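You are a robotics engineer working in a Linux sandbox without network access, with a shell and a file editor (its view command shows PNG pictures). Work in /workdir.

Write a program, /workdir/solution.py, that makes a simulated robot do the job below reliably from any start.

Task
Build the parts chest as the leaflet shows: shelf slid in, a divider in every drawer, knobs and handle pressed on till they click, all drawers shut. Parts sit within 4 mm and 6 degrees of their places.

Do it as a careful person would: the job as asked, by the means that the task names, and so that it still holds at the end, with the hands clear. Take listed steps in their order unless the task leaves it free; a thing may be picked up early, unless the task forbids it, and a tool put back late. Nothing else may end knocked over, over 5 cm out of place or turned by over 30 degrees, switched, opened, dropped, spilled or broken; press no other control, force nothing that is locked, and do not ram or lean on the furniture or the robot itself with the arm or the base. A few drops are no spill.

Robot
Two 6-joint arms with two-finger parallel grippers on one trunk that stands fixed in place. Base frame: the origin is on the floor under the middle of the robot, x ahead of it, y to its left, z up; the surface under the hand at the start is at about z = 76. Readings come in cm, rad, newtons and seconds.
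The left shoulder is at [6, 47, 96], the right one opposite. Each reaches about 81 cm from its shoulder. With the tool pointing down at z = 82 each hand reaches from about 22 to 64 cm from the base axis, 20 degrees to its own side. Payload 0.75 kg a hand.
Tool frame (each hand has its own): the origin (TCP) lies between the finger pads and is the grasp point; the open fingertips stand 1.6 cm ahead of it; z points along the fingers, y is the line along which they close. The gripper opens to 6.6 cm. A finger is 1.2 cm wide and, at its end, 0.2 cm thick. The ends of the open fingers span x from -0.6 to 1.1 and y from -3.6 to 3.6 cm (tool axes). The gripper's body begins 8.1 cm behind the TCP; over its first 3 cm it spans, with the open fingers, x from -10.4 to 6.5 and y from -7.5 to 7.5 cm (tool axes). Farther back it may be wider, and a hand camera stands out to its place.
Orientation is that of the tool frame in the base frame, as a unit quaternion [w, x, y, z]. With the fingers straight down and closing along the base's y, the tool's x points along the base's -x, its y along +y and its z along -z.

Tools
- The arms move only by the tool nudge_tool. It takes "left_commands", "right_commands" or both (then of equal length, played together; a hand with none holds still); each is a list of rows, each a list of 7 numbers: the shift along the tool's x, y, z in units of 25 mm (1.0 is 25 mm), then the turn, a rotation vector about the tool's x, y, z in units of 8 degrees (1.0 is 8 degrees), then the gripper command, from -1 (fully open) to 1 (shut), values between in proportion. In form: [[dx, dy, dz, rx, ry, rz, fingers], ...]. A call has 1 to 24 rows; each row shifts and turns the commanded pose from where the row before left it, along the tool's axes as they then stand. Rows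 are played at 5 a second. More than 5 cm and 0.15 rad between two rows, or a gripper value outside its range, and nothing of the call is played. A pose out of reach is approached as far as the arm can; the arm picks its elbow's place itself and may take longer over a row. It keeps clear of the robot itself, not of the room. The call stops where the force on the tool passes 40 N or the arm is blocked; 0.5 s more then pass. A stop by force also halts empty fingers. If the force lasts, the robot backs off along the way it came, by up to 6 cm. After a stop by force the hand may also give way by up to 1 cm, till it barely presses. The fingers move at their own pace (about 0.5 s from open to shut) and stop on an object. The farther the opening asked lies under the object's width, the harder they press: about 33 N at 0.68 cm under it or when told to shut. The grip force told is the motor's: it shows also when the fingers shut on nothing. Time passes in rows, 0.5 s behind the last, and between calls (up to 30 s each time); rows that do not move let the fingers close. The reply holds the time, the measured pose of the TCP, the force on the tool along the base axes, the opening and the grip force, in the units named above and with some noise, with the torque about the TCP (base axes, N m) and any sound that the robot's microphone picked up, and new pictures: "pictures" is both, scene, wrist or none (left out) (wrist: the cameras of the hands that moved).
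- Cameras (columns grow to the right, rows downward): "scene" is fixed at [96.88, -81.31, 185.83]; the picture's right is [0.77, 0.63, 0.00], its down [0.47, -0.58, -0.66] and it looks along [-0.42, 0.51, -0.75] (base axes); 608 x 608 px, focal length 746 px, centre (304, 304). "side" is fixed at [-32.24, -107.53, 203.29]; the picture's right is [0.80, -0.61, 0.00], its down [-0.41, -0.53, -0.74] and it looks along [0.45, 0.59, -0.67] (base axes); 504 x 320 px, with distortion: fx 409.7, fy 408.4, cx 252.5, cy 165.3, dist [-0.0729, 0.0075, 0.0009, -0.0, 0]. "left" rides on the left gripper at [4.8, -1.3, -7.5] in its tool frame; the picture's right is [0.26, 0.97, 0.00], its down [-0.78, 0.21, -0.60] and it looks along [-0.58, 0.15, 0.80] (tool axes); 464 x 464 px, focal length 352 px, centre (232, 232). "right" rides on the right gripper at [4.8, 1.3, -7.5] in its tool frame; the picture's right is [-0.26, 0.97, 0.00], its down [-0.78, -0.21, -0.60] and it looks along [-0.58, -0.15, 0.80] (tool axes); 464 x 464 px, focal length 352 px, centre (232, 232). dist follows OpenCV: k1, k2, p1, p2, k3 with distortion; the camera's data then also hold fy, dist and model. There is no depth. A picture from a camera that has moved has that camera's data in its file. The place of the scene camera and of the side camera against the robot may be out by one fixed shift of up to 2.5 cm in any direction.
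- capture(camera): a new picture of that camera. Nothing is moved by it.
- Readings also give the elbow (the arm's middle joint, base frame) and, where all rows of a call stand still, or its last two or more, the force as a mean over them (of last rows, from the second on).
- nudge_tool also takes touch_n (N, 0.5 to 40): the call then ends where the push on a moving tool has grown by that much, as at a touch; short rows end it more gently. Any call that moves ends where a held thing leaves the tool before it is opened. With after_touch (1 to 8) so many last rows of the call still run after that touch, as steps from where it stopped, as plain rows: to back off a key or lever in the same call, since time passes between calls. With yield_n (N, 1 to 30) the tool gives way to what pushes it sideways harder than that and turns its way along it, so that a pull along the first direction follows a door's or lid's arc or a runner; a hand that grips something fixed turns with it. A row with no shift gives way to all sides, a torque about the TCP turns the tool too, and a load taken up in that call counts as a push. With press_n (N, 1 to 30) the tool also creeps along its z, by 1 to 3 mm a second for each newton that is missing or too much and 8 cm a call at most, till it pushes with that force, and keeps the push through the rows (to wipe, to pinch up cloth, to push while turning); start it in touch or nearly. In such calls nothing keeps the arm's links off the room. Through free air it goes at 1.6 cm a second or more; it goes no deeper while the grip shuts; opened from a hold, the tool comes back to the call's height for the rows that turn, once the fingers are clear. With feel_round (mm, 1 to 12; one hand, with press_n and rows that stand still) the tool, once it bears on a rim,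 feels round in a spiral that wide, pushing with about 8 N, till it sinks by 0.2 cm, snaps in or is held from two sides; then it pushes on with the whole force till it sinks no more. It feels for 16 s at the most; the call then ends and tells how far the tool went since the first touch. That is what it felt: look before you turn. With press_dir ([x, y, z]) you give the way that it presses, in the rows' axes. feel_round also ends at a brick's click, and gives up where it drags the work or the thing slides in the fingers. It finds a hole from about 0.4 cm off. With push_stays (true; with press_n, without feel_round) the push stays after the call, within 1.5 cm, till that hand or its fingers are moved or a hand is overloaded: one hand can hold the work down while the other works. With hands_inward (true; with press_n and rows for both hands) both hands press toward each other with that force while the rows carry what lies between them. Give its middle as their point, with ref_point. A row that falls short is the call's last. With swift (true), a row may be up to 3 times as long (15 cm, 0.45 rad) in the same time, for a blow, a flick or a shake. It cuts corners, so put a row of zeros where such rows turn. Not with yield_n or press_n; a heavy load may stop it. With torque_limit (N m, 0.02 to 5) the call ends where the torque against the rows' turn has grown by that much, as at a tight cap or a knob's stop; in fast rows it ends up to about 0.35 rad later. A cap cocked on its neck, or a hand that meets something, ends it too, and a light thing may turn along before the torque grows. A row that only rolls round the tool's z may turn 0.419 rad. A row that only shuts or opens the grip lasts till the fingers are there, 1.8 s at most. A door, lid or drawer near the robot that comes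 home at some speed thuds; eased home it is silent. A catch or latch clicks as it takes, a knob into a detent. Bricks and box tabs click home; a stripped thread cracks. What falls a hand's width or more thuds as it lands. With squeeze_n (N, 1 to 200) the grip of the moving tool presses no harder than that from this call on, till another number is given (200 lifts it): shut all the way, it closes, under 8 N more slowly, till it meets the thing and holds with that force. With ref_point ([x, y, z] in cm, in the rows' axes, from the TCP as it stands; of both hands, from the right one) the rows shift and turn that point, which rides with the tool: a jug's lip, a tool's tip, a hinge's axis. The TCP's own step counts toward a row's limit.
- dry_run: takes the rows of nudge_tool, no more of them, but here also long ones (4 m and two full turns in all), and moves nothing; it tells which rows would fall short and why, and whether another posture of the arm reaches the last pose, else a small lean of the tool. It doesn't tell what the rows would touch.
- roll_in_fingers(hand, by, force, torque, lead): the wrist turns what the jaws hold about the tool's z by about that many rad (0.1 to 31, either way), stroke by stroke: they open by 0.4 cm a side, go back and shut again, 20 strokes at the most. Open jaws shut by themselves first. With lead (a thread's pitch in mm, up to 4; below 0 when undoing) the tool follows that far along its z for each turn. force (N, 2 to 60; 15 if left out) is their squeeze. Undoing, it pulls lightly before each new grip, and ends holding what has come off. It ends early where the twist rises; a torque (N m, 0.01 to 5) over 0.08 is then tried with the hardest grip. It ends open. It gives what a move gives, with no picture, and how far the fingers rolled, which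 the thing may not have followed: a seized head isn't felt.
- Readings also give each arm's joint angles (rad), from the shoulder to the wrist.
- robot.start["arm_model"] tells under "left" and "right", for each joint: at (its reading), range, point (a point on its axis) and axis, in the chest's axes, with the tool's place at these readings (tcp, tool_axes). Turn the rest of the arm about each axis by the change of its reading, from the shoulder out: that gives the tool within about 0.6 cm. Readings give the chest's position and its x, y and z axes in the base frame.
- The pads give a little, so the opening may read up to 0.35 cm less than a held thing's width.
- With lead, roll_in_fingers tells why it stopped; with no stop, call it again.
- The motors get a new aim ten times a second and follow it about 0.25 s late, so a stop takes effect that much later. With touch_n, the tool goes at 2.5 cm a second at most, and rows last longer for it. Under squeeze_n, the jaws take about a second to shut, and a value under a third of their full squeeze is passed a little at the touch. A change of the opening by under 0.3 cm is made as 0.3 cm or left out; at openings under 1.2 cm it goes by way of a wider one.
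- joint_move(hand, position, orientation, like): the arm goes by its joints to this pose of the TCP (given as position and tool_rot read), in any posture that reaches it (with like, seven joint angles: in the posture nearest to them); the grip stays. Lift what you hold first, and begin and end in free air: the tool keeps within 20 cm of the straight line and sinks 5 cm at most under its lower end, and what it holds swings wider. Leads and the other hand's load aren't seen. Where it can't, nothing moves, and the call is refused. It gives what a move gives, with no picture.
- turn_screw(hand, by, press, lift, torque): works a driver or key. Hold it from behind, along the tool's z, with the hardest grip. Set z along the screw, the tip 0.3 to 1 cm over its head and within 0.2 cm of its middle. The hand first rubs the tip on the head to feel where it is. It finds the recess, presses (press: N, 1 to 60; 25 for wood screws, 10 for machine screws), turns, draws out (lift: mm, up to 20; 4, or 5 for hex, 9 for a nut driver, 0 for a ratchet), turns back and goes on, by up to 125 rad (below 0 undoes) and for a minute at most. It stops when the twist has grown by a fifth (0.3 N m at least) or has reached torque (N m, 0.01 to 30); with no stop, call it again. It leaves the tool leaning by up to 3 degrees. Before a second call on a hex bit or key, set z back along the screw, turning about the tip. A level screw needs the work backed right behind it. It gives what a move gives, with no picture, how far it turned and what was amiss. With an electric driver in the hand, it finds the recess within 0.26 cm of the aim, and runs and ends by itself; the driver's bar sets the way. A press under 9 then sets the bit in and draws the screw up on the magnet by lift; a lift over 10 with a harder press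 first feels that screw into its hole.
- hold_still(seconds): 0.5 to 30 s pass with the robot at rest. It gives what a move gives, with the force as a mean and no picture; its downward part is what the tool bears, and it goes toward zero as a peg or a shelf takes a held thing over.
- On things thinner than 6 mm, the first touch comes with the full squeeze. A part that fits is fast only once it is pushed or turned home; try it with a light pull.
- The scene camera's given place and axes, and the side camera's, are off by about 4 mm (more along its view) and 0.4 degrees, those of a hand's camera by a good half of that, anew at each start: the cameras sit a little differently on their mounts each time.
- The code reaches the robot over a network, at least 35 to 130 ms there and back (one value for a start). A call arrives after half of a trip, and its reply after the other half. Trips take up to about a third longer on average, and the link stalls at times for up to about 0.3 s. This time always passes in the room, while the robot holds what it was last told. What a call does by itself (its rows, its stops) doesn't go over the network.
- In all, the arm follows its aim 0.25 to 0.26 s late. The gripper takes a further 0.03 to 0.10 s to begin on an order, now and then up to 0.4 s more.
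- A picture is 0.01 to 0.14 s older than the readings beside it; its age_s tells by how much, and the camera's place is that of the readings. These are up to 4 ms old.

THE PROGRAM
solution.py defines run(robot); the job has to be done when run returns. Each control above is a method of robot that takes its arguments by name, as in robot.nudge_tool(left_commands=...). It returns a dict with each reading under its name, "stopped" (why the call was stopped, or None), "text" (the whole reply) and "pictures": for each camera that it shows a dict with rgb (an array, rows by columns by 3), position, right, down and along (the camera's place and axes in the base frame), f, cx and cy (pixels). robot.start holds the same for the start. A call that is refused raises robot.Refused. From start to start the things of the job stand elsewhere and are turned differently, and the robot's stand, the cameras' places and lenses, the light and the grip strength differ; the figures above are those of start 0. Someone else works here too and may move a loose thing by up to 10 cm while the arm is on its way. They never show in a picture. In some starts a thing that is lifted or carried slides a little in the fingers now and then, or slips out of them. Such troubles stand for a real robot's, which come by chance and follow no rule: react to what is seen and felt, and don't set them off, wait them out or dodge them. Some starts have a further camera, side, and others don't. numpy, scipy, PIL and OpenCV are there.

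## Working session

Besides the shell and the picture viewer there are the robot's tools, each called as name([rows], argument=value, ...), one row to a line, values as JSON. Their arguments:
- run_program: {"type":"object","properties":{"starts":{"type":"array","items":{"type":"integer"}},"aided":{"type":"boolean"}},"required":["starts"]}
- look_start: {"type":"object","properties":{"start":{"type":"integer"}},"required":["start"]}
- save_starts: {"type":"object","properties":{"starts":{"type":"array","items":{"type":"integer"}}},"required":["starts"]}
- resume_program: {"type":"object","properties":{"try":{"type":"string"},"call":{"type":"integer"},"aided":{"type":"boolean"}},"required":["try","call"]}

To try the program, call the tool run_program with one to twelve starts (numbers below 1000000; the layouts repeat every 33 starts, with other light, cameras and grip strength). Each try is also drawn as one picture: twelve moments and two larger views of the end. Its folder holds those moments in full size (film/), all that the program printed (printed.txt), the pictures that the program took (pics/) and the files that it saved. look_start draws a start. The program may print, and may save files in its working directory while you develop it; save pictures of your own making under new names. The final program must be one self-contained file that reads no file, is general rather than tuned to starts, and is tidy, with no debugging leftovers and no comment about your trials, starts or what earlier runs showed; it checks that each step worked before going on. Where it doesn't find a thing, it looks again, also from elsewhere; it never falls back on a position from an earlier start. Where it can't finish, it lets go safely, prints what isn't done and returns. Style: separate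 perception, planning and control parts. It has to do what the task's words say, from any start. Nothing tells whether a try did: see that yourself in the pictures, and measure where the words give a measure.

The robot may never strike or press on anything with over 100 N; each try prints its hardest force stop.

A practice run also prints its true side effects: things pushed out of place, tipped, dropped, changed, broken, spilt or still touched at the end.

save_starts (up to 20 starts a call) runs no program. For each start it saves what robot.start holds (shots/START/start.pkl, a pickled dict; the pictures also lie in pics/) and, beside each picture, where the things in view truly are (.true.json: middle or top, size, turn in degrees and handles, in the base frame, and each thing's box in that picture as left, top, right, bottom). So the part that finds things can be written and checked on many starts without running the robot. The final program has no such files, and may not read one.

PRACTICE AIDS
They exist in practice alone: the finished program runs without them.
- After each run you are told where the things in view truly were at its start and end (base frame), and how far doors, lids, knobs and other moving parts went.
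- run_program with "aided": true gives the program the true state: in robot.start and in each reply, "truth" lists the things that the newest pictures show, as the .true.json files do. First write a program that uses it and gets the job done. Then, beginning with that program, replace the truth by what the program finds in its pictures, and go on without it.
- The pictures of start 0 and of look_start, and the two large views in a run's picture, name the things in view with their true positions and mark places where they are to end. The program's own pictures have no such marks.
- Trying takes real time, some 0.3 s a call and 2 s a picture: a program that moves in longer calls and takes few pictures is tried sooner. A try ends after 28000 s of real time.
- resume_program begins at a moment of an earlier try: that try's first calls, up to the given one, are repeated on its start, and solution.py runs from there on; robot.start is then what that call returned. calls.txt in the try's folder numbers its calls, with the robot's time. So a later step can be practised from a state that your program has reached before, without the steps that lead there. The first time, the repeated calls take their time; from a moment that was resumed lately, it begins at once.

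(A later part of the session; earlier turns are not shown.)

```bash
cd /workdir/dev && cat src/80_job.py devtail.py e8.py build.py lg.sh fv.py
```

```text
# ---------------------------------------------------------------------------
# Control: the steps of the leaflet
# ---------------------------------------------------------------------------

STORE_Y = 17.0
PUSHES = {SHELF: Grip((-4.2 - 0.5, 0, -0.4), 0, 36, 0, 0),
          DRAWER: Grip((-DRAWER_END - KNOB_LENGTH - 0.4, 0, 1.5), 0, 36, 0, 0)}


class Builder(Worker):
    """Fits the parts together."""

    @property
    def case(self):
        return self.world.all(CASE)[0]

    def bay_costs(self, relief, frames):
        return 1.5 * np.max([slide_costs(self.left.arm, relief, frames, DRAWER, [bay], DRAWER_GRIPS[5:6])[:, 0]
                             for bay in BAYS[:3:2]], axis=0)

    def shelf_costs(self, relief, frames):
        costs = 1.5 * slide_costs(self.right.arm, relief, frames, SHELF, [SHELF_SEAT], SHELF_GRIPS[3:5]).max(1)
        good = np.flatnonzero(costs < np.inf)
        costs[good] += np.minimum(self.bay_costs(relief, frames[good]), 4)
        return costs

    def slide_in(self, hand, seat, rise, opening):
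        part, case = hand.held, self.case
        docking = Docking(self, hand, case, seat, X, X * part.shape.high[0])
        mouth = seat[0, 3] + part.shape.high[0] - CASE_FRONT
        self.travel(hand, docking.goal(rise * Z - X * (mouth + 1.6)))
        if part.shape is SHELF:
            side = self.other(hand).arm.sign
            sights = [(CASE_FRONT - back, side * 8.2, seat[2, 3] + z) for back in (0.1, 1.5) for z in (0.7, 2, 3.5)]
            docking.post_watcher([-X * mouth, -X * 2], sights, [(1, -0.5 * side, -0.5)])
        docking.enter(mouth, 0.9, 0.5, rise * Z)
        short = shortfall(seat @ inverse(hand.hold), opening)
        docking.move(rise / 2 * Z - X * short)
        docking.move(-X * short)
        docking.sight(0.25)
        offset = docking.offset()
        log("SLID", offset, -short)
        hand.open_to(opening)
        hand.held = hand.hold = None
        self.world.fit(part, case, seat, X * offset[0])
        case.frame = docking.anchor
        hand.move(shifted(hand.tool, case.frame[:3, :3] @ np.array([-4.0, 0, 2.0])))

    def push_home(self, hand, part):
        case = self.case
        hand.set_opening(0)
        short = part.seat[0, 3] - part.frame[0, 3]
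        home = case.frame @ part.seat @ PUSHES[part.shape].pose
        way = case.frame[:3, 0]
        hand.move(shifted(home, -way * (short + 1.2) + Z * 1.0))
        hand.move(shifted(home, -way * (short + 0.6)))
        hand.settle(shifted(home, -way * (short + 0.6)), 0.15, 3)
        for left in (1.0, 0.2, -0.15):
            reply = hand.move(shifted(home, -way * left), 0.5)
            log("push", dd(home, hand.tool), extras(reply))
        hand.move(shifted(home, -way * 3))
        hand.set_opening(FULL_OPENING)
        view = self.rig.views(hand.move(shifted(home, -way * 5 + 3 * Z), rest=2, pictures="wrist"))[0]
        part.frame = part.seat
        self.measure(case, view)
        ways = [np.r_[way * 0.3, 0, 0, 0], np.r_[case.frame[:3, 1] * 0.1, 0, 0, 0], np.r_[Z * 0.03, 0, 0, 0]]
        others = [entry for entry in case.placed() if entry[0] is not KNOB and distance(entry[1], case.frame @ part.seat) > 1]
        frame, support, count = fit_widely(part.look, case.frame @ part.seat, [view], ways, others)
        log("HOME", dd(case.frame @ part.seat, frame), support, count, true_offset(self, part.shape, case, part.seat))
        shot("home", view, part.placed(frame))
        part.home = True

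    def fit_shelf(self):
        shelf, case = self.world.all(SHELF)[0], self.case
        self.shift(case, self.shelf_costs)
        relief = self.world.relief(case, shelf)
        ways = [(arm, grip, cost) for arm in self.arms[1:] for grip, cost in zip(
            SHELF_GRIPS, slide_costs(arm, relief, case.frame[None], SHELF, twins(SHELF_SEAT), SHELF_GRIPS)[0])
            if cost < np.inf]
        hand, grip = self.bring(shelf, ways)
        self.take(hand, shelf, grip)
        if grip.yaw:
            shelf.frame, hand.hold = turned(shelf.frame), turned(hand.hold)
        self.slide_in(hand, SHELF_SEAT, 0.4, grip.opening)
        self.push_home(hand, shelf)

    def fit_divider(self):
        divider = self.world.all(DIVIDER)[0]
        drawers = [drawer for drawer in self.world.all(DRAWER) if not drawer.parts(DIVIDER)]
        drawer = min(drawers, key=lambda thing: self.ease(thing))
        hand = self.right
        at_rack = grip_costs(hand.arm, self.world.relief(divider), divider.frame[None], DIVIDER_GRIPS)[0]
        grips = [(grip, cost) for grip, cost in zip(DIVIDER_GRIPS, at_rack) if cost < np.inf]

        def costs(relief, frames):
            return np.stack([divider_costs(hand.arm, relief, frames, grip) + cost for grip, cost in grips], 1)

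        self.shift(drawer, lambda relief, frames: np.where(frames[:, 1, 3] > -13, costs(relief, frames).min(1), np.inf))
        relief = self.world.relief(drawer, divider)
        grip = grips[int(costs(relief, drawer.frame[None]).argmin())][0]
        turn = np.argmin([pose_costs(hand.arm, relief, (drawer.frame @ seat @ grip.pose)[None], grip.opening)[0]
                          for seat in twins(DIVIDER_SEAT)])
        self.take(hand, divider, grip, 2.0)
        hand.hold = turned(hand.hold, turn * math.pi)
        mouth = DRAWER_TOP - GROOVE[2]
        docking = Docking(self, hand, drawer, DIVIDER_SEAT, -Z, 0 * Z)
        self.travel(hand, docking.goal(Z * (mouth + 1.5)))
        sights = [(GROOVE[0] + x, y, DRAWER_TOP + 0.2) for x in (-0.5, 0.5) for y in (-2.4, 0, 2.4)]
        docking.post_watcher([Z * mouth, 0 * Z], sights, [(1, 0, -0.7), (-1, 0, -0.7)])
        evidence = [facing_evidence(DRAWER, DRAWER_MARKS, docking.anchor if view.arm is hand.arm else drawer.frame, [view],
                                    self.blockers(view, drawer)) for view in docking.sight(0.3)]
        log("FACING", np.round(evidence, 1))
        if sum(evidence) < 0:
            drawer.frame, docking.anchor, hand.hold = turned(drawer.frame), turned(docking.anchor), turned(hand.hold)
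        docking.enter(mouth, 1.3, 0.25)
        docking.move(-Z * 0.05, 0.5)
        docking.sight(0.1)
        log("DOWN", docking.offset())
        self.let_go(hand, grip.opening)
        self.world.fit(divider, drawer, DIVIDER_SEAT)
        view = self.rig.views(hand.open_to(FULL_OPENING, pictures="wrist"))[0]
        self.measure(drawer, view)
        log("DIVIDER", edge_support(DIVIDER, drawer.frame @ DIVIDER_SEAT, [view], [(DRAWER, drawer.frame)]), true_offset(self, DIVIDER, drawer, DIVIDER_SEAT))
        self.shift(drawer, self.stored(self.knob_ways()[0]))

    def ease(self, thing):
        relief = self.world.relief(thing)
        return min(grip_costs(arm, relief, thing.frame[None], GRIPS[thing.shape]).min() for arm in self.arms) + thing.frame[1, 3] / 20

    def stored(self, ways):
        return lambda relief, frames: np.where(frames[:, 1, 3] > STORE_Y, readiness(ways, relief, frames), np.inf)

    def knob_ways(self):
        return ([(self.left.arm, grip, 0.0) for grip in DRAWER_GRIPS if grip.tips[0] > 2 and grip.tips[2] < 2 and grip.pitch in (-20, 42)],
                [(self.right.arm, grip, (grip.pitch - 22) / 6) for grip in KNOB_GRIPS if grip.yaw == 0 and grip.pitch >= 20])

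    def bay_ways(self, bay):
        costs = slide_costs(self.left.arm, self.world.relief(self.case), self.case.frame[None], DRAWER, [bay], DRAWER_GRIPS)[0]
        return [(self.left.arm, grip, cost) for grip, cost in zip(DRAWER_GRIPS, costs) if cost < np.inf]

    def readiest(self, things, ways):
        return min(things, key=lambda thing: (readiness(ways, self.world.relief(thing), thing.frame[None])[0], self.ease(thing)))

    def fit_knob(self):
        drawer_ways, knob_ways = self.knob_ways()
        knob = self.readiest(self.world.all(KNOB), knob_ways)
        drawer = self.readiest([drawer for drawer in self.world.all(DRAWER) if not drawer.parts(KNOB)], drawer_ways)
        holder, drawer_grip = self.bring(drawer, drawer_ways)
        presser, knob_grip = self.bring(knob, knob_ways)
        relief = self.world.relief(drawer, knob)
        cost, frame, seat = plan_meeting(holder.arm, presser.arm, relief, drawer_grip.pose, knob_grip.pose)
        log("MEET", cost, desc(frame), dd(KNOB_SEAT, seat))
        self.take(presser, knob, knob_grip)
        waiting = frame @ seat @ knob_grip.pose
        self.travel(presser, shifted(waiting, Y * (-18 - waiting[1, 3]) + Z * 2))
        self.take(holder, drawer, drawer_grip)
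        self.travel(holder, frame @ inverse(holder.hold))
        self.measure_hold(holder)
        docking = Docking(self, presser, drawer, seat, X, X * PIN_LENGTH)
        self.travel(presser, docking.goal(-X * 4))
        docking.sight(0.25)
        docking.steer(-X * (PIN_LENGTH + 1.5))
        docking.enter(PIN_LENGTH, 0.6, 0.3)
        for force in (5, 10, 15, 20, 26, 32):
            if docking.push(force):
                break
        docking.push(0)
        docking.sight(0.1)
        docking.push(-4)
        docking.push(0)
        presser.open_to(knob_grip.opening)
        presser.held = presser.hold = None
        presser.move(shifted(presser.tool, -drawer.frame[:3, 0] * 5 + Z))
        self.world.fit(knob, drawer, KNOB_SEAT)
        shot("knob", self.rig.views(presser.open_to(FULL_OPENING, pictures="wrist"))[0], drawer.placed())
        self.park(presser)
        ways = [(holder.arm, grip, 0.0) for grip in DRAWER_GRIPS[5:7]]
        spot = plan_put(holder.arm, self.world, drawer, holder.hold, drawer_grip.opening, self.stored(ways))
        self.put(holder, spot, drawer_grip.opening)

    def fit_drawer(self):
        if not self.case.parts(DRAWER):
            self.shift(self.case, self.bay_costs)
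        bay = BAYS[len(self.case.parts(DRAWER))]
        ways = self.bay_ways(bay)
        drawer = self.readiest([d for d in self.world.all(DRAWER) if d.parts(KNOB)], ways)
        hand, grip = self.bring(drawer, ways)
        self.take(hand, drawer, grip)
        self.slide_in(hand, bay, 0.27, grip.opening)
        self.push_home(hand, drawer)

    def fit_handle(self):
        handle, case = self.world.all(HANDLE)[0], self.case
        relief = self.world.relief(handle)

        def costs(arm, grip):
            return [station_costs(arm, relief, case.frame[None], [shifted(seat @ grip.pose, Z * z) for z in (0.3, 3)],
                                  grip.opening)[0] for seat in twins(HANDLE_SEAT)]

        ways = [(arm, grip, min(costs(arm, grip))) for arm in self.arms for grip in LEG_GRIPS]
        log("HANDLE WAYS", [(arm.side[0], grip.yaw, round(grip.pitch), round(cost, 1)) for arm, grip, cost in ways if cost < np.inf])
        hand, grip = self.bring(handle, [way for way in ways if way[2] < np.inf])
        turn = np.argmin(costs(hand.arm, grip))
        self.take(hand, handle, grip, 3.0)
        hand.hold = turned(hand.hold, turn * math.pi)
        docking = Docking(self, hand, case, HANDLE_SEAT, -Z, -Z * HANDLE_PIN)
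        self.travel(hand, docking.goal(Z * 3))
        sights = [(x, y, SOCKET_TOP + 0.4) for x in (-0.6, 0.6) for y in (-SOCKET_Y, SOCKET_Y)]
        docking.post_watcher([Z, 0 * Z], sights, [(0, 1, -0.7), (0, -1, -0.7)])
        docking.sight(0.3)
        docking.enter(HANDLE_PIN, 0.5, 0.3)
        for force in (5, 10, 0):
            docking.push(force)
        docking.sight(0.1)
        hand.open_to(grip.opening)
        hand.held = hand.hold = None
        hand.move(shifted(hand.tool, -4 * hand.tool[:3, 2] + Z))
        handle.frame = case.frame @ HANDLE_SEAT
        hand, grip = self.bring(handle, [(arm, grip, 0.0) for arm in self.arms for grip in BAR_GRIPS])
        self.close_on(hand, handle, grip)
        docking = Docking(self, hand, case, HANDLE_SEAT, -Z, -Z * HANDLE_PIN)
        for force in (5, 10, 15, 20, 26, 32):
            if docking.push(force):
                break
        docking.push(0)
        self.let_go(hand, grip.opening)
        self.world.fit(handle, case, HANDLE_SEAT)
        hand.look()
        log("HANDLE", true_offset(self, HANDLE, case, HANDLE_SEAT))
import pickle, time
np.set_printoptions(precision=2, suppress=True, linewidth=200)
CALLS = []
class Spy:
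    """logs all calls (without pixels, which the run folder keeps)"""
    def __init__(s, robot): s.r = robot; s.start = robot.start; s.Refused = robot.Refused; s.last = robot.start
    def __getattr__(s, name):
        f = getattr(s.r, name)
        def call(**kw):
            rep = f(**kw); s.last = rep
            CALLS.append((name, kw, {k: v for k, v in rep.items() if k != 'pictures'}))
            return rep
        return call
LOGF = open('log.txt', 'w', buffering=1)
def log(*a): print(f'[{len(CALLS)}]', *a, file=LOGF)
SAVED = {}
def keep(tag, views):
    for v in (views if isinstance(views, list) else [views]):
        SAVED.setdefault(tag, []).append(dict(png=cv2.imencode('.png', v.rgb)[1], side=v.arm.side if v.arm else None, motors=v.motors, opening=v.opening, camera=v.camera, f=v.focal, call=len(CALLS)))
FITS = []
def shot(tag, view, placed=()):
    keep(tag, view); FITS.append((tag, len(SAVED[tag]) - 1, [(s.name, f.copy()) for s, f in placed]))
def desc(F): return np.r_[F[:3, 3], yaw_of(F) / DEG, np.degrees(np.arccos(np.clip(F[2, 2], -1, 1)))]
def dd(A, B):
    d = difference(np.eye(4), inverse(A) @ B); return np.r_[d[:3], d[3:] / DEG].round(2)
def dump(rig):
    pickle.dump(dict(calls=CALLS, saved=SAVED, cal={s: h.arm.calibration for s, h in rig.hands.items()}, white={s: h.arm.bench_colour for s, h in rig.hands.items()}, fits=FITS), open('dump.pkl', 'wb'))
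def truth(rig, name):
    return [t for t in rig.robot.last.get('truth', []) if name in t['name']]
def run(robot):
    rig = Rig(Spy(robot))
    try: experiment(rig)
    except Exception:
        import traceback; log(traceback.format_exc()); print(traceback.format_exc().splitlines()[-1][-150:])
    finally: dump(rig)
def usecal(rig, name):
    for s, c in pickle.load(open('/workdir/dev/' + name, 'rb')).items(): rig.hands[s].arm.set_calibration(c)
def st(h, tag=''):
    log(tag, h.side, 'p', h.tool[:3, 3], 'aim', h.arm.forward(h.aim + h.arm.offsets + h.sag)[:3, 3], 'F', h.force, 'open', h.opening, h.squeeze, h.rig.robot.last['stopped'], *[f'{k}={v}' for k, v in h.rig.robot.last.items() if 'allow' not in k and not k.startswith('left j') and k.split('_')[0] not in ('left', 'right', 'clock', 'text', 'pictures', 'stopped', 'chest position', 'chest axes', 'truth')])
NAMES = {'case': 'case', 'shelf': 'ribbed shelf', 'drawer': 'steel drawer', 'divider': 'drawer divider', 'knob': 'red knob', 'handle': 'handle'}
def last_truth():
    for n, kw, r in CALLS[::-1]:
        if r.get('truth'): return r['truth']
    return []
def true_of(shape, frame):
    c = apply(frame, shape.middle); T = last_truth(); T = T['things'] if isinstance(T, dict) else T
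    T = [t for t in T if NAMES[shape.name] in t['name'] and 'strip' not in t['name']]
    return min(T, key=lambda t: np.linalg.norm(t['centre'] - c)) if T else None
def true_offset(w, shape, target, seat, frame=None):
    """true centre of the part from its seated centre, in the target's axes"""
    a, b = true_of(shape, target.frame @ seat if frame is None else frame), true_of(target.shape, target.frame)
    if not a or not b: return None
    R = target.frame[:3, :3]
    if R[2, 2] > 0.999:
        yaw = (b['yaw'] + 90) * DEG; yaw += math.pi * (abs(wrap(yaw - yaw_of(target.frame))) > 1.6)
        if abs(wrap(yaw - yaw_of(target.frame))) < 0.1: R = rot_z(yaw)
    return (R.T @ (np.array(a['centre']) - b['centre']) + target.shape.middle - apply(seat, shape.middle)).round(2)
def report(d, views):
    est = apply(inverse(d.anchor) @ d.part.frame, d.part.shape.middle) - apply(d.seat, d.part.shape.middle)
    tr = true_offset(None, d.part.shape, d.target, d.seat, d.part.frame)
    log('SIGHT', d.part.shape.name, 'lead', d.offset(), 'rot', dd(d.anchor @ d.seat, d.part.frame)[3:], 'ERR', None if tr is None else (est - tr).round(2))
    for v in views:
        own = v.arm is d.hand.arm; T = d.anchor if own else d.target.frame
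        shot('o' if own else 'w', v, d.target.placed(T) + d.part.placed(T @ inverse(d.anchor) @ d.part.frame))
def extras(r):
    return [l[:200] for l in r['text'].splitlines() if not l.startswith(('left_', 'right_', 'chest', 'clock', 'stops so', 'left joints', 'right joints', 'truth'))]
def experiment(rig):
    b = Builder(rig); b.first_survey()
    for step in (b.fit_shelf, b.fit_divider, b.fit_knob, b.fit_drawer, b.fit_handle):
        log('=====', step.__name__); step()
import glob,sys
def source():
    return '\n\n'.join(open(f).read() for f in sorted(glob.glob('/workdir/dev/src/*.py')))
if __name__=='__main__':
    s=source()
    for t in sys.argv[1:]: s+='\n\n'+open('/workdir/dev/'+t).read()
    open('/workdir/solution.py','w').write(s)
    compile(s,'solution.py','exec')
#!/bin/bash
# lg.sh RUN [grep -v pattern]
cat /workdir/runs/$1*/log.txt | grep -v "at grip\|closed${2:+\|$2}" | sed 's/  */ /g;s/\[ /[/g;s/ \]/]/g;s/-0\. /0 /g;s/0\. /0 /g;s/ None$//' | cut -c1-${W:-150}
from lib import *
# fv.py run cols size sel...   sel: index expr | tag | shape | tag@call
D,arms,V=load_run(glob.glob('/workdir/runs/'+sys.argv[1]+'*')[0])
F=D['fits']; sel=sys.argv[4:]
idx=[]
for a in sel:
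    if '@' in a:
        t,c=a.split('@'); c=list(eval('np.r_['+c+']')); idx+=[i for i,f in enumerate(F) if (not t or f[0] in t.split(',')) and V[f[0]][f[1]].call in c]
    elif a[0].isalpha(): idx+=[i for i,f in enumerate(F) if f[0]==a or any(n==a for n,_ in f[2])]
    else: idx+=list(eval('np.r_['+a+']'))
ims=[];lab=[]
for i in (idx if sel else range(len(F))):
    if i>=len(F): continue
    tag,k,pl=F[i]; v=V[tag][k]; pl=[(SHAPES[n],f) for n,f in pl]
    ims.append(flip(draw(v,pl,float(sys.argv[3])/464,gamma=.65,others=[p for p in pl if p[0].opaque]))); lab.append(f'{i}{tag} c{v.call}')
cv2.imwrite('/workdir/v/a.png',mont(ims,int(sys.argv[2]),lab))
```

```bash
cd /workdir/dev && python3 build.py devtail.py e8.py && cat lib.py | head -60 && cat sim.py fake.py t_plan.py
```

```text
import os
os.environ.setdefault('OPENBLAS_NUM_THREADS','1')
import glob,pickle,time,sys,json
for _f in sorted(glob.glob('/workdir/dev/src/*.py')): exec(compile(open(_f).read(),_f,'exec'))
from mont import mont
np.set_printoptions(precision=2,suppress=True,linewidth=200)
def start_of(s): return pickle.load(open(f'/workdir/shots/{s%33}/start.pkl','rb'))
def log_views(d,arms):
    V=[]
    for l in pickle.load(open(d+'/log.pkl','rb')):
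        c=l['side']; rep=l['rep']
        if c in rep['pictures']: V.append(View(rep['pictures'][c],arms[c],arms[c].motor_angles(rep),rep[c+'_opening']))
    return V
def load_run(d):
    D=pickle.load(open(d+'/dump.pkl','rb')); s=int(d.rstrip('/').split('start')[-1])
    arms={k:Arm(k,start_of(s)) for k in SIDES}
    for k in arms: arms[k].set_calibration(D['cal'][k])
    V={}
    for tag,L in D['saved'].items():
        V[tag]=[]
        for e in L:
            rgb=cv2.imdecode(e['png'],1); pic=dict(rgb=rgb,f=e['f'],cx=rgb.shape[1]/2,cy=rgb.shape[0]/2)
            if e['side']: v=View(pic,arms[e['side']],e['motors'],e['opening'])
            else:
                C=e['camera']; v=View(dict(pic,right=C[:3,0],down=C[:3,1],along=C[:3,2],position=C[:3,3]))
            v.call=e['call']; V[tag].append(v)
    for k,a in arms.items():
        if 'white' in D: a.bench_colour=D['white'][k]
        elif 'tour' in V: a.bench_colour=bench_colour([v for v in V['tour'] if v.arm is a])
    return D,arms,V
def bgr(v,scale=1,gamma=1):
    im=(255*(v.rgb[...,::-1]/255.)**gamma).astype(np.uint8)
    return cv2.resize(im,None,fx=scale,fy=scale,interpolation=cv2.INTER_CUBIC) if scale!=1 else im.copy()
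def flip(im): return cv2.rotate(im,cv2.ROTATE_180)
def rect(v,o,u,w,ur,wr,ppc=60,gamma=1,grid=True,gain=1):
    """picture of the plane o+a*u+b*w; a to the right, b upward"""
    o,u,w=map(lambda a:np.array(a,float),(o,u,w))
    a=np.arange(ur[0],ur[1],1/ppc); b=np.arange(wr[1],wr[0],-1/ppc)
    P=o+a[None,:,None]*u+b[:,None,None]*w
    px,_=v.project(P)
    im=cv2.remap(np.clip(bgr(v,1,gamma)*float(gain),0,255).astype(np.uint8),px[...,0].astype(np.float32),px[...,1].astype(np.float32),cv2.INTER_CUBIC)
    if grid:
        for x in np.arange(np.ceil(ur[0]),ur[1]):
            for y in np.arange(np.ceil(wr[0]),wr[1]):
                c=(int(round((x-ur[0])*ppc)),int(round((wr[1]-y)*ppc)))
                cv2.drawMarker(im,c,(255,255,0) if x and y else (0,0,255),cv2.MARKER_CROSS,7,1)
    return im
def draw(v,placed,scale=2,gamma=.8,im=None,mask=False,others=()):
    im=bgr(v,scale,gamma) if im is None else im
    if mask:
        for c in cv2.findContours(cv2.resize(v.clear,None,fx=scale,fy=scale,interpolation=0),cv2.RETR_LIST,cv2.CHAIN_APPROX_SIMPLE)[0]: cv2.polylines(im,[c],True,(255,0,255),1)
    for sh,F in placed:
        P,S=seen_pieces(sh,F,v,Solids([(sh,F)]*sh.opaque+list(others)))
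        for a,b in zip(v.project(P-S*.3)[0],v.project(P+S*.3)[0]):
            cv2.line(im,tuple(((a+.5)*scale*16-8).astype(int).tolist()),tuple(((b+.5)*scale*16-8).astype(int).tolist()),(0,255,255),1,cv2.LINE_AA,4)
    return im
def desc(F): return np.r_[F[:3,3],yaw_of(F)/DEG,np.degrees(np.arccos(np.clip(F[2,2],-1,1)))]
def crop(v,p,half=8,size=280,placed=(),gamma=.9,others=()):
    """crop around 3D point p, about +-half cm"""
    c,d=v.project(np.array(p,float)); r=half*v.focal/d; k=size/(2*r)
"""ideal kinematic run of the job's planning on cached worlds: sim.py RUN... """
from t_plan import *
import traceback
LOG=[]
def dd(A,B):
    d=difference(np.eye(4),inverse(A)@B); return np.r_[d[:3],d[3:]/DEG].round(2)
import lib
G=lib.__dict__
G.update(log=lambda *a:LOG.append(' '.join(map(str,a))),shot=lambda *a:None,keep=lambda *a:None,st=lambda *a:None,dd=dd,desc=desc)
class FakeRobot:
    def __init__(s,n): s.start=start_of(n)
class FakeRig(Rig):
    calls=0; width=0
    def play(s,rows,pictures='none',**o):
        s.calls+=1
        for h in rows:
            h.motors=h.aim-h.push-getattr(h,'lead',0); h.opening=max((1-h.grip)/2*6.6,getattr(h,'width',0) if h.grip>.9 else 0)
        return dict(stopped=None,pictures={},text='')
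    def views(s,r): return [None]
exec(open('/workdir/dev/fake.py').read())
def run(d,verbose=False):
    LOG.clear(); n=int(d.split('start')[-1]); w,arms=world_of(d)
    rig=FakeRig(FakeRobot(n))
    for k,h in rig.hands.items(): h.arm.set_calibration(arms[k].calibration)
    b=Fake(rig); b.world=w; b.add_dividers(); t=time.process_time()
    try: b.dry(); res='ok'
    except Exception as e: res=f'{type(e).__name__} {e} @'+'>'.join(f.name for f in traceback.extract_tb(e.__traceback__)[2:]); LOG.append(traceback.format_exc())
    takes=[l.split()[1] for l in LOG if l.startswith('TAKE')]
    print(n,{k:takes.count(k) for k in dict.fromkeys(takes)},f'{time.process_time()-t:.0f}s',rig.calls,res,flush=True)
    open(f'/workdir/v/sim{n}.txt','w').write('\n'.join(LOG))
    return w
def dirs(ns):
    have={int(d.split('start')[-1])%33:d for d in sorted(glob.glob('/workdir/runs/0*_start*'),reverse=True) if os.path.exists(d+'/world.pkl')}
    return [have[n] for n in ns if n in have]
if __name__=='__main__':
    ns=list(eval('np.r_['+sys.argv[1]+']')); ws=[run(d) for d in dirs(ns)]
    cv2.imwrite(f'../v/{sys.argv[2] if len(sys.argv)>2 else "a"}.png',mont([rimg(w) for w in ws],4,ns))
G['fit_edges_real']=G['fit_edges']
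class Fake(Builder):
    def measure(s,*a,**k): pass
    def measure_hold(s,hand,view=None): hand.held.frame=hand.tool@hand.hold
    def close_on(s,hand,thing,grip):
        hand.width=grip.width; super().close_on(hand,thing,grip)
    def push_home(s,*a):
        G['fit_edges']=lambda sh,f,*a,**k:(f,1,10)
        try: super().push_home(*a)
        finally: G['fit_edges']=G['fit_edges_real']
    def add_dividers(s):
        for rack in s.world.all(RACK):
            s.world.things += [Thing(DIVIDER, rack.frame @ pose((0, y, 0.8), rot_z(math.pi / 2))) for y in 3.2 * np.arange(-2.5, 3)]
    def dry(s):
        for h in (s.left,s.right): h.move(stop_pose(h,PARKED))
        for step,n in ((s.fit_shelf,1),(s.fit_divider,6),(s.fit_knob,6),(s.fit_drawer,6)):
            for _ in range(n): G['log']('=====',step.__name__); step()
    def sight(s,hand,target,shift=0):
        hand.held.frame=hand.tool@hand.hold; o=s.other(hand)
        if o.held is target: target.frame=o.tool@o.hold
        s.anchor=target.frame
from lib import *
def world_of(d,redo=False):
    f=d+'/world.pkl'
    if redo or not os.path.exists(f):
        D,arms,V=load_run(d); T,e,c=find_things(V['tour'])
        pickle.dump(([(s.name,F) for s,F in T],e,c,{k:a.calibration for k,a in arms.items()}),open(f,'wb'))
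    T,e,c,cal=pickle.load(open(f,'rb'))
    arms={k:Arm(k,start_of(int(d.split('start')[-1]))) for k in SIDES}
    for k in arms: arms[k].set_calibration(cal[k])
    return World([Thing(SHAPES[n],F) for n,F in T],e,c),arms
def rimg(w,extra=(),k=.62):
    R=Relief(w.placed()+list(extra),w.clutter)
    im=cv2.applyColorMap(np.clip(np.sqrt(R.heights)*60,0,255).astype(np.uint8),cv2.COLORMAP_JET); im[:,:int((w.edge-26)/.2)]=0
    for sh,F in w.placed()+list(extra):
        if sh in (DRAWER,CASE): cv2.circle(im,tuple(int(c) for c in R.cells(apply(F,(-4.3,0,0)))),3,(255,255,255),-1)
    return cv2.resize(np.ascontiguousarray(im.transpose(1,0,2)[::-1,::-1][20:-30,80:-50]),None,fx=k,fy=k,interpolation=cv2.INTER_AREA)
if __name__=='__main__':
    ims=[]
    for s in range(12):
        w,arms=world_of(f'/workdir/runs/008_start{s}',True); ims.append(rimg(w))
        out=[round(w.edge,1)]
        for sh,G in ((CASE,CASE_GRIPS),(SHELF,SHELF_GRIPS),(DRAWER,DRAWER_GRIPS),(KNOB,KNOB_GRIPS)):
            out.append(sh.name[:2])
            for t in w.all(sh):
                R=w.relief(t); c=[grip_costs(a,R,t.frame[None],G).min() for a in arms.values()]
                out.append('LR'[np.argmin(c)]+f'{min(c):.0f}')
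        print(s,*out)
    cv2.imwrite('../v/a.png',mont(ims,4,range(12)))
```

run_program(starts=[11,4], aided=true)

```text
start 11: the program ran to its end; ended at 372 s after 209 calls; force stops 0; side effects: none; picture: runs/018_start11/film.png
truly, at the start (base frame, cm): chest case middle [59.9, -9.0, 81.3], turned -87.0 degrees; ribbed shelf middle [66.8, -37.7, 78.3], turned -71.0 degrees; small steel drawer middle [47.4, 35.4, 77.8], turned -87.0 degrees; drawer divider middle [52.6, -29.1, 78.4], turned -87.0 degrees; small steel drawer middle [43.8, 23.4, 77.8], turned -73.0 degrees; drawer divider middle [52.8, -32.3, 78.4], turned -87.0 degrees; small steel drawer middle [45.9, 11.5, 77.8], turned -62.0 degrees; drawer divider middle [53.0, -35.5, 78.4], turned -87.0 degrees; small steel drawer middle [69.3, 30.3, 77.8], turned -118.0 degrees; drawer divider middle [53.2, -38.7, 78.4], turned -87.0 degrees; small steel drawer middle [57.7, 26.5, 77.8], turned -91.0 degrees; drawer divider middle [53.3, -41.9, 78.4], turned -87.0 degrees; small steel drawer middle [58.2, 11.9, 77.8], turned -60.0 degrees; drawer divider middle [53.5, -45.1, 78.4], turned -87.0 degrees; red knob middle [47.6, -2.7, 76.8], turned 94.0 degrees; red knob middle [40.9, 3.9, 76.8], turned -134.0 degrees
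truly, at the end (base frame, cm): chest case middle [47.4, 9.5, 81.3], turned -70.0 degrees; ribbed shelf middle [47.5, 9.5, 82.2], turned -70.0 degrees; small steel drawer middle [47.4, 35.4, 77.8], turned -87.0 degrees; drawer divider middle [52.7, -29.1, 78.4], turned -87.0 degrees; small steel drawer middle [43.8, 23.4, 77.8], turned -73.0 degrees; drawer divider middle [52.8, -32.3, 78.4], turned -87.0 degrees; small steel drawer middle [39.8, 42.0, 77.8], turned -4.0 degrees; drawer divider middle [53.0, -35.5, 78.4], turned -87.0 degrees; small steel drawer middle [69.3, 30.3, 77.8], turned -118.0 degrees; drawer divider middle [53.1, -38.7, 78.4], turned -87.0 degrees; small steel drawer middle [57.7, 26.5, 77.8], turned -91.0 degrees; drawer divider middle [53.3, -41.9, 78.4], turned -87.0 degrees; small steel drawer middle [58.2, 11.9, 77.8], turned -60.0 degrees; drawer divider middle [39.8, 42.4, 77.8], turned 86.0 degrees; red knob middle [47.6, -2.7, 76.8], turned 94.0 degrees; red knob middle [40.9, 3.9, 76.8], turned -133.0 degrees
<run_path>.Failure: stopped in row 5 (left hand): the held thing left the tool; the commanded pose is now the measured one

start 4: the program ran to its end; ended at 408 s after 252 calls; force stops 0; side effects: none; picture: runs/018_start4/film.png
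truly, at the start (base frame, cm): chest case middle [58.0, 8.3, 81.3], turned -93.0 degrees; ribbed shelf middle [68.7, -25.1, 77.9], turned 91.0 degrees; small steel drawer middle [45.0, 43.2, 77.8], turned -83.0 degrees; drawer divider middle [52.2, -16.2, 78.4], turned -97.0 degrees; small steel drawer middle [41.6, 32.0, 77.8], turned -90.0 degrees; drawer divider middle [51.8, -19.4, 78.4], turned -97.0 degrees; small steel drawer middle [42.5, 22.5, 77.8], turned -68.0 degrees; drawer divider middle [51.4, -22.6, 78.4], turned -97.0 degrees; small steel drawer middle [65.5, 43.7, 77.8], turned -66.0 degrees; drawer divider middle [51.0, -25.7, 78.4], turned -97.0 degrees; small steel drawer middle [57.3, 32.4, 77.8], turned -80.0 degrees; drawer divider middle [50.6, -28.9, 78.4], turned -97.0 degrees; small steel drawer middle [55.7, 23.7, 77.8], turned -80.0 degrees; drawer divider middle [50.2, -32.1, 78.4], turned -97.0 degrees; red knob middle [44.5, -7.9, 76.8], turned -130.0 degrees; red knob middle [39.3, -7.3, 76.9], turned 95.0 degrees
truly, at the end (base frame, cm): chest case middle [58.6, 7.1, 81.3], turned -88.0 degrees; ribbed shelf middle [58.1, 7.1, 82.2], turned 93.0 degrees; small steel drawer middle [45.0, 43.2, 77.8], turned -83.0 degrees; drawer divider middle [52.2, -16.2, 78.4], turned -97.0 degrees; small steel drawer middle [41.6, 32.0, 77.8], turned -90.0 degrees; drawer divider middle [51.8, -19.4, 78.4], turned -97.0 degrees; small steel drawer middle [58.8, 1.4, 79.2], turned -88.0 degrees; drawer divider middle [51.4, -22.5, 78.4], turned -97.0 degrees; small steel drawer middle [65.5, 43.7, 77.8], turned -66.0 degrees; drawer divider middle [51.0, -25.7, 78.4], turned -97.0 degrees; small steel drawer middle [57.3, 32.4, 77.8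], turned -80.0 degrees; drawer divider middle [50.6, -28.9, 78.4], turned -97.0 degrees; small steel drawer middle [55.7, 23.7, 77.8], turned -80.0 degrees; drawer divider middle [59.1, 1.4, 79.2], turned 1.0 degrees; red knob middle [44.5, -7.9, 76.8], turned -130.0 degrees; red knob middle [54.2, 1.3, 79.2], turned -88.0 degrees
<run_path>.Blocked: no way to bring the handle where it is needed
```

```bash
cd /workdir/dev && W=170 ./lg.sh 018_start4 '^  ' | awk '/fit_divider/{f=1} f' | head -150
```

```text
[71] ===== fit_divider
[71] TAKE drawer left [-2.6 0 1.4] 0 25 0.0
[73] measure drawer [41.9 23.18 76.04 23.01 0.14] [0.01 -0.07 0.04 -0.03 0.14 -0.64] 0.96 73
[78] hold drawer [0.07 -0.02 -0.05 -0.5 0.11 0.18] 0.92 73 5.09
[78] PUT drawer [47.55 -4. 76. -30 0.]
[79] hold drawer [-0.12 -0.05 0.01 -1.34 0.92 0.01] 0.89 73 5.09
[83] TAKE divider right [0 0 2.1] -90 15 0.0
[85] measure divider [50.25 -31.22 76.78 83.86 0.07] [-0.02 0.21 -0.02 -0.02 0.06 0.59] 0.85 30
[93] hold divider [0.17 -0.11 0.09 1.5 -2.58 -0.22] 0.8 16 0.08
[94] WATCH [-24.11 -1.43 12.63]
[96] sighting divider left [-0.15 0.41 0.16 0.54 0.04 0.3] 0.98 32
[96] sighting drawer left [0.07 0.12 0.2 0.02 0.14 0.18] 0.98 73
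[96] sighting divider right [0.18 0.27 -0.03 1.68 -2.73 0.18] 0.76 16
[96] sighting drawer right [0.19 0.07 -0.02 0.71 0.15 -0.01] 0.9 48
[96] trust [0.86 0.81 0.86 0.91] 15.6
[96] SIGHT divider lead [0.17 0.37 5.09] rot [1. -2.87 0.72] ERR [0 0.22 0.]
[96] FACING [9.7 7.3]
[97] sighting divider left [-0.17 0.01 0.08 -0.02 0.58 0.25] 0.98 32
[97] sighting drawer left [-0.23 -0.02 0.11 0 0.16 0.17] 0.97 73
[97] sighting divider right [0.05 0.04 -0.04 0.29 -0.74 -0.26] 0.84 15
[97] sighting drawer right [-0.01 0.03 -0.01 0.3 0.17 0.12] 0.9 48
[97] trust [0.96 0.84 0.98 0.97] 1.5
[97] SIGHT divider lead [0.19 0.39 5.05] rot [1.05 -3.45 0.69] ERR [0.01 0.24 -0.03]
[100] steer [0.01 -0.02 -0.14]
[101] sighting divider left [0.03 -0.14 -0.04 -0.07 -0.04 -0.17] 1.0 34
[101] sighting drawer left [-0.15 -0.03 0.08 -0.03 0.06 0.06] 0.97 58
[101] sighting divider right [0.02 0.05 -0.02 0.5 -0.29 -0.1] 0.92 15
[101] sighting drawer right [-0.01 0.03 -0.02 0.31 0.06 0.13] 0.92 50
[101] trust [0.95 0.88 0.83 0.95] 1.6
[101] SIGHT divider lead [0.02 -0.12 4.12] rot [-0.77 -0.29 -0.85] ERR [-0.01 0.05 -0.06]
[107] steer [0.03 0.11 -0.04]
[109] sighting divider left [-0.06 0.01 -0.03 -0.56 0.51 -0.14] 0.96 32
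[109] sighting drawer left [-0.2 0.1 0.08 -0.01 0.05 0.28] 0.98 57
[109] sighting divider right [0 0.05 0.01 -0.37 -0.04 0.39] 0.75 13
[109] sighting drawer right [0.01 0.08 0.01 0.22 -0.08 0.18] 0.91 45
[109] trust [0.99 0.84 0.94 0.98] 1.1
[109] SIGHT divider lead [0.06 0.04 2.3] rot [-0.42 0.05 -0.14] ERR [0.05 -0.02 -0.08]
[109] ENTERED 1.18 of 1.3 [0.06 0.04 0.]
[111] sighting divider left [0.03 -0.16 0.13 0.32 0.03 -0.1] 0.73 8
[111] sighting drawer left [-0.1 -0.02 0.06 0.01 0.03 -0.51] 0.98 58
[111] sighting divider right [0 0 0 0 0 0.] 0.0 0
[111] sighting drawer right [0.12 0.09 -0.1 0.16 -0.09 0.2] 0.95 40
[111] trust [0.98 0.77 0.97] 4.0
[111] SIGHT divider lead [-0.07 -0.16 0.29] rot [0.04 -0.01 -0.27] ERR [-0.08 -0.23 0.11]
[111] DOWN [-0.07 -0.16 0.29]
[114] measure drawer [48.04 -3.92 76.03 -29.32 0.74] [-0.01 -0.07 -0.14 0.51 -0.07 -0.17] 0.92 80
[114] DIVIDER (0.7856736183166504, 20) [0.01 0.07 0.08]
[114] TAKE drawer left [-2.6 0 1.4] 0 25 0.0
[116] measure drawer [47.98 -3.86 76.17 -29. 0.67] [-0.08 0.02 0.14 -0.09 0.15 0.32] 0.8 107
[122] hold drawer [0.14 -0.03 0.13 -1.22 -0.34 0.1] 0.82 94 5.09
[122] PUT drawer [41.55 20 76. -150 0.]
[124] hold drawer [0.02 -0.15 -0.06 -1.14 0.19 -1.41] 0.87 94 5.09
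[128] ===== fit_knob
[128] MEET 4.156351075567198 [38. 0 80.5 60 22.5] [0 0 0 45. 0 0.]
[128] TAKE knob right [-0.7 0 -0.41] 0 22 0.0
[131] measure knob [39.63 -6.74 76.8 -10.62 0.02] [-0.03 0.02 0 -0.01 0.01 1.28] 1.0 38
[136] hold knob [0.04 0.01 0.17 0.09 0.33 0.1] 0.96 32 1.54
[137] TAKE drawer left [2.6 0 1.4] 180 42 0.0
[138] measure drawer [41.58 20.02 75.98 -149.1 0.07] [-0.12 0.09 -0.02 -0.07 -0.01 1.01] 0.9 89
[144] hold drawer [-0.04 0.01 -0.01 -0.01 -0.71 0.31] 0.86 81 5.09
[147] hold drawer [-0.08 0.08 -0.03 0.21 0.51 -0.5] 0.79 81 5.09
[149] sighting knob left [0 0 0 0 0 0.] 0.0 0
[149] sighting drawer left [0 -0.01 0 -0.07 -0.01 0.17] 0.84 81
[149] sighting knob right [-0.09 0.01 0.02 0.11 -0.11 -0.34] 0.92 32
[149] sighting drawer right [0.04 -0.04 -0.06 0.16 -0.53 0.86] 0.87 53
[149] trust [0.93 0.99 0.88] 2.4
[149] SIGHT knob lead [-4.04 -0.01 0.15] rot [-0.59 -0.45 -0.33] ERR [0.14 -0.06 -0.11]
[156] steer [0.05 -0.16 0.11]
[157] sighting knob left [0 0 0 0 0 0.] 0.0 0
[157] sighting drawer left [0.01 -0.01 0.01 -0.09 0.1 -0.05] 0.82 81
[157] sighting knob right [-0.03 0 0.03 0.04 0.26 -0.63] 0.93 31
[157] sighting drawer right [0.13 -0.04 0.03 0.31 -0.98 -0.17] 0.91 46
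[157] trust [0.97 0.99 0.72] 1.2
[157] SIGHT knob lead [-2.27 -0.11 0.12] rot [-0.33 0.15 -0.13] ERR [0.2 -0.02 -0.07]
[162] steer [0.05 -0.01 0.04]
[163] sighting knob left [0 0 0 0 0 0.] 0.0 0
[163] sighting drawer left [0.01 0.01 0 0 0.02 -0.24] 0.86 81
[163] sighting knob right [-0.02 -0.01 0.01 0.01 0.25 -0.54] 0.93 31
[163] sighting drawer right [0.1 0.09 -0.05 0.39 -1.17 -0.07] 0.92 42
[163] trust [0.92 0.99 0.57] 2.2
[163] SIGHT knob lead [-1.5 -0.11 0.14] rot [0.02 0.12 -0.29] ERR [0.17 0 -0.05]
[167] steer [-0.05 0.01 0.06]
[169] sighting knob left [0 0 0 0 0 0.] 0.0 0
[169] sighting drawer left [-0.01 0.01 -0.01 0.26 0.01 -0.18] 0.86 81
[169] sighting knob right [-0.01 -0.01 0.02 0.05 -0.55 -0.52] 0.9 30
[169] sighting drawer right [0.09 -0.02 0.09 0.12 -0.51 0.06] 0.86 38
[169] trust [0.95 0.99 0.88] 2.2
[169] SIGHT knob lead [-0.31 -0.02 -0.06] rot [-0.25 0.23 -0.2] ERR [0.19 -0.01 0.03]
[169] ENTERED 0.49 of 0.6 [0 -0.02 -0.06]
[170] PUSH 5 [0.02 0.01 -0.09] [-6.3 -8.3 1.5] [-3.1 6.8 2.] []
[171] PUSH 10 [0.08 0.04 -0.1] [-9.3 -10.1 0.7] [1.3 8.7 1.8] []
[172] PUSH 15 [0.12 0.05 -0.12] [-8.2 -13.3 -0.6] [9.4 10.1 1.7] ['heard: snap']
[173] PUSH 20 [0.24 0.08 -0.13] [-10.6 -16.3 -1.4] [4.6 18.4 2.2] []
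[174] PUSH 26 [0.12 0.06 -0.1] [-1.2 -0.7 0.5] [-2.1 2.2 -0.1] ['stopped in row 3 (left hand): the arm was blocked; the commanded pose is now the measured one']
[175] PUSH 32 [0.14 0.05 -0.11] [-3. -3.3 -0.3] [-3. 1.5 0.8] ['stopped in row 3 (left hand): the arm was blocked; the commanded pose is now the measured one']
[176] PUSH 0 [0.13 0.06 -0.11] [2.3 1.4 1.2] [-2.5 2.5 -0.2] []
[177] sighting knob left [0 0 0 0 0 0.] 0.0 0
[177] sighting drawer left [-0.01 0.03 0 -0.03 0.13 -0.43] 0.83 80
[177] sighting knob right [-0.06 0.01 0.05 0.03 -0.51 -0.38] 0.93 29
[177] sighting drawer right [0.13 0.04 0.08 0.39 -1.81 -0.69] 0.81 42
[177] trust [0.96 0.99 0.32] 1.1
[177] SIGHT knob lead [0.07 -0.01 -0.1] rot [0.17 -1.27 -0.12] ERR [0.12 0.02 0.03]
[178] PUSH -4 [0.04 -0.01 -0.09] [1.5 3. 0.1] [-5.5 -1.2 -0.8] []
[179] PUSH 0 [0.07 0 -0.1] [0.5 0.2 0.5] [1.9 0.2 0.] []
[183] PUT drawer [41.55 20 76. -150 0.]
[185] hold drawer [0.12 -0.06 -0.06 -0.28 -1.06 0.26] 0.85 81 5.09
[189] ===== fit_drawer
[189] TAKE case left [0 4. 10.07] 300 20 0.0
[190] measure case [55.72 5.91 75.85 15.07 0.24] [-0.19 -0.04 -0.1 -0.28 -0.09 -0.49] 0.83 96
[199] hold case [0.16 -0.36 0.2 -1.86 -0.38 1.42] 0.84 58 1.3
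[199] PUT case [57.55 8. 76. 0 0.]
[200] hold case [-0.62 1.49 -0.41 7.98 5.21 5.8] 0.79 52 1.27
[204] TAKE drawer left [-2.6 0 1.4] 0 25 0.0
[205] measure drawer [41.58 20.04 76.14 -150.4 0.35] [0.1 -0.09 0.14 -0.11 -0.33 -0.09] 0.85 141
[210] hold drawer [0 -0.05 -0.04 -0.8 -0.37 0.03] 0.86 126 5.09
[213] sighting drawer left [-0.04 0 0 0.14 0 -0.05] 0.85 127
[213] sighting case left [0.25 0 0 -0.18 -0.34 0.61] 0.95 98
[213] trust [1. 0.98] 1.4
[213] SIGHT drawer lead [-10.47 -0.05 0.7] rot [0.17 -0.38 -0.52] ERR [0.02 -0.1 0.07]
[220] steer [0.08 -0.02 0.04]
[221] sighting drawer left [-0.01 0 0 0.06 0.07 0.04] 0.86 127
[221] sighting case left [0.06 0.06 0 -0.06 0.01 0.84] 0.91 82
[221] trust [1. 0.98] 1.0
[221] SIGHT drawer lead [-9.57 -0.02 0.31] rot [-0.02 0.02 -0.6] ERR [-0.07 -0.05 0.11]
[226] steer [0.11 -0.03 -0.02]
[228] sighting drawer left [0.01 -0.01 0 -0.19 -0.02 -0.18] 0.86 127
[228] sighting case left [0.22 -0.05 -0.04 -0.11 -0.01 1.17] 0.91 78
[228] trust [1. 0.99] 1.2
[228] SIGHT drawer lead [-8.63 -0.31 0.43] rot [-0.25 0.23 -1.63] ERR [-0.13 -0.11 0.14]
[228] ENTERED 0.08 of 0.9 [0 -0.31 0.16]
[230] sighting drawer left [0 0 0 0.03 0.01 0.05] 0.85 127
[230] sighting case left [0.11 -0.03 0.03 -0.02 -0.04 -0.06] 0.9 85
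[230] trust [1. 1.] 0.3
[230] SIGHT drawer lead [-9.59 0.04 0.11] rot [0.35 -0.35 0.11] ERR [-0.01 -0.18 0.08]
[231] steer [-0.14 -0.01 0.02]
[232] sighting drawer left [0 0 0 0.01 0.01 -0.] 0.85 127
[232] sighting case left [0.03 -0.02 0.01 0.02 -0.13 -0.46] 0.95 83
[232] trust [1. 0.99] 0.4
[232] SIGHT drawer lead [-9.61 -0.04 0.33] rot [0.32 0.11 0.42] ERR [-0.01 -0.19 0.13]
[236] steer [0.01 0.02 0.]
[238] sighting drawer left [0.01 0 0.1 0.2 -0.96 -0.14] 0.86 129
[238] sighting case left [-0.06 0.03 -0.04 -0.08 0.03 0.41] 0.94 77
[238] trust [1. 1.] 0.7
[238] SIGHT drawer lead [-8.06 -0.08 0.43] rot [0.22 -0.35 -0.66] ERR [0.02 -0.19 0.2]
[238] ENTERED 0.65 of 0.9 [0 -0.08 0.16]
[241] sighting drawer left [-0.01 0.01 -0.04 0.37 0.47 0.12] 0.78 87
[241] sighting case left [0.17 -0.14 -0.02 0.08 0.1 -1.06] 0.78 68
[241] trust [1. 0.99] 1.4
[241] SIGHT drawer lead [-2.9 0.03 0.21] rot [-0.04 0.11 1.27] ERR [0 -0.13 0.12]
[241] SLID [-2.9 0.03 0.21] -2.903321333323972
```

```bash
cd /workdir/dev && W=170 ./lg.sh 018_start11 '^  ' | tail -22
```

```text
[175] sighting knob left [0.46 0.22 0.73 0.03 0.25 -0.08] 0.23 42
[175] sighting drawer left [0.07 0.06 0.02 0.58 3.7 -0.94] 0.7 92
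[175] sighting knob right [-0.07 0 0.01 -0.01 -0.58 -0.] 0.97 30
[175] sighting drawer right [0.07 0.05 0.03 -0.39 -0.03 -1.93] 0.89 41
[175] trust [0.04 1. 0.84] 4.3
[175] SIGHT knob lead [-0.22 0.26 -0.15] rot [0.2 -1.15 0.5] ERR [-0.89 4.61 4.48]
[176] PUSH -4 [-1.31 0.51 -0.03] [-0.6 0.3 0.5] [1. -1.2 -0.6] []
[177] PUSH 0 [-0.79 0.11 -0.08] [-0.5 -2.5 1.2] [-2.7 3.7 0.6] []
[181] PUT drawer [40.25 46. 76. 90 0.]
[182] hold drawer [-0.17 0.01 0.12 0.37 3.98 0.63] 0.52 123 5.1
[186] ===== fit_drawer
[186] TAKE case right [0 -4. 10.19] 30 35 0.0
[188] measure case [60.3 -8.74 75.87 3.42 0.16] [0.04 0.1 0 0.02 0 -0.1] 0.8 50
[196] hold case [0.3 0.14 0.09 0.85 -1.94 0.81] 0.66 32 1.32
[196] PUT case [48.25 10 76. 15. 0.]
[197] hold case [-2.25 -1.3 -0.21 -6.89 11.46 1.86] 0.51 42 1.26
[201] TAKE drawer left [-2.6 0 1.4] 0 25 0.0
[202] measure drawer [40.26 46.38 76.07 90.4 0.11] [0.29 0.1 0.07 -0.08 0.09 0.06] 0.71 140
[207] hold drawer [0.04 0.01 0.01 -0.68 0.11 -0.16] 0.68 129 5.1
[209] Traceback (most recent call last):
<run_path>.Failure: stopped in row 5 (left hand): the held thing left the tool; the commanded pose is now the measured one
```

```bash
cd /workdir/dev && W=170 ./lg.sh 018_start4 '^  ' | tail -8; W=170 ./lg.sh 018_start11 '^  \|trust\|steer' | awk '/fit_divider/{f=1} f' | grep -v "sighting knob left [0 0 0\|sighting d[ri]" -F -e "sighting drawer left" -e "sighting divider" -e "sighting knob left [0 0 0" | head -90
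```

```text
[250] push [0.2 -0.14 -0.04 0.21 0.18 0.2] []
[252] measure case [58.37 8.15 75.97 2.98 0.26] [0 0.19 0.03 0.09 0.06 1.36] 0.93 157
[252] HOME [-0.09 -0.11 0.05 0 0 0.] 0.7441184520721436 73 [-0.1 -0.12 0.1]
[252] ===== fit_handle
[252] HANDLE WAYS [('l', 0, 15, np.float64(3.2)), ('l', 0, 25, np.float64(2.4)), ('l', 180, -15, np.float64(3.1)), ('l', 180, -25, np.float64(2.3)), ('l', 0, 15, np.float
[252] Traceback (most recent call last):
<run_path>.Blocked: no way to bring the handle where it is needed
grep: sighting knob left [0 0 0\|sighting d[ri]: No such file or directory
```

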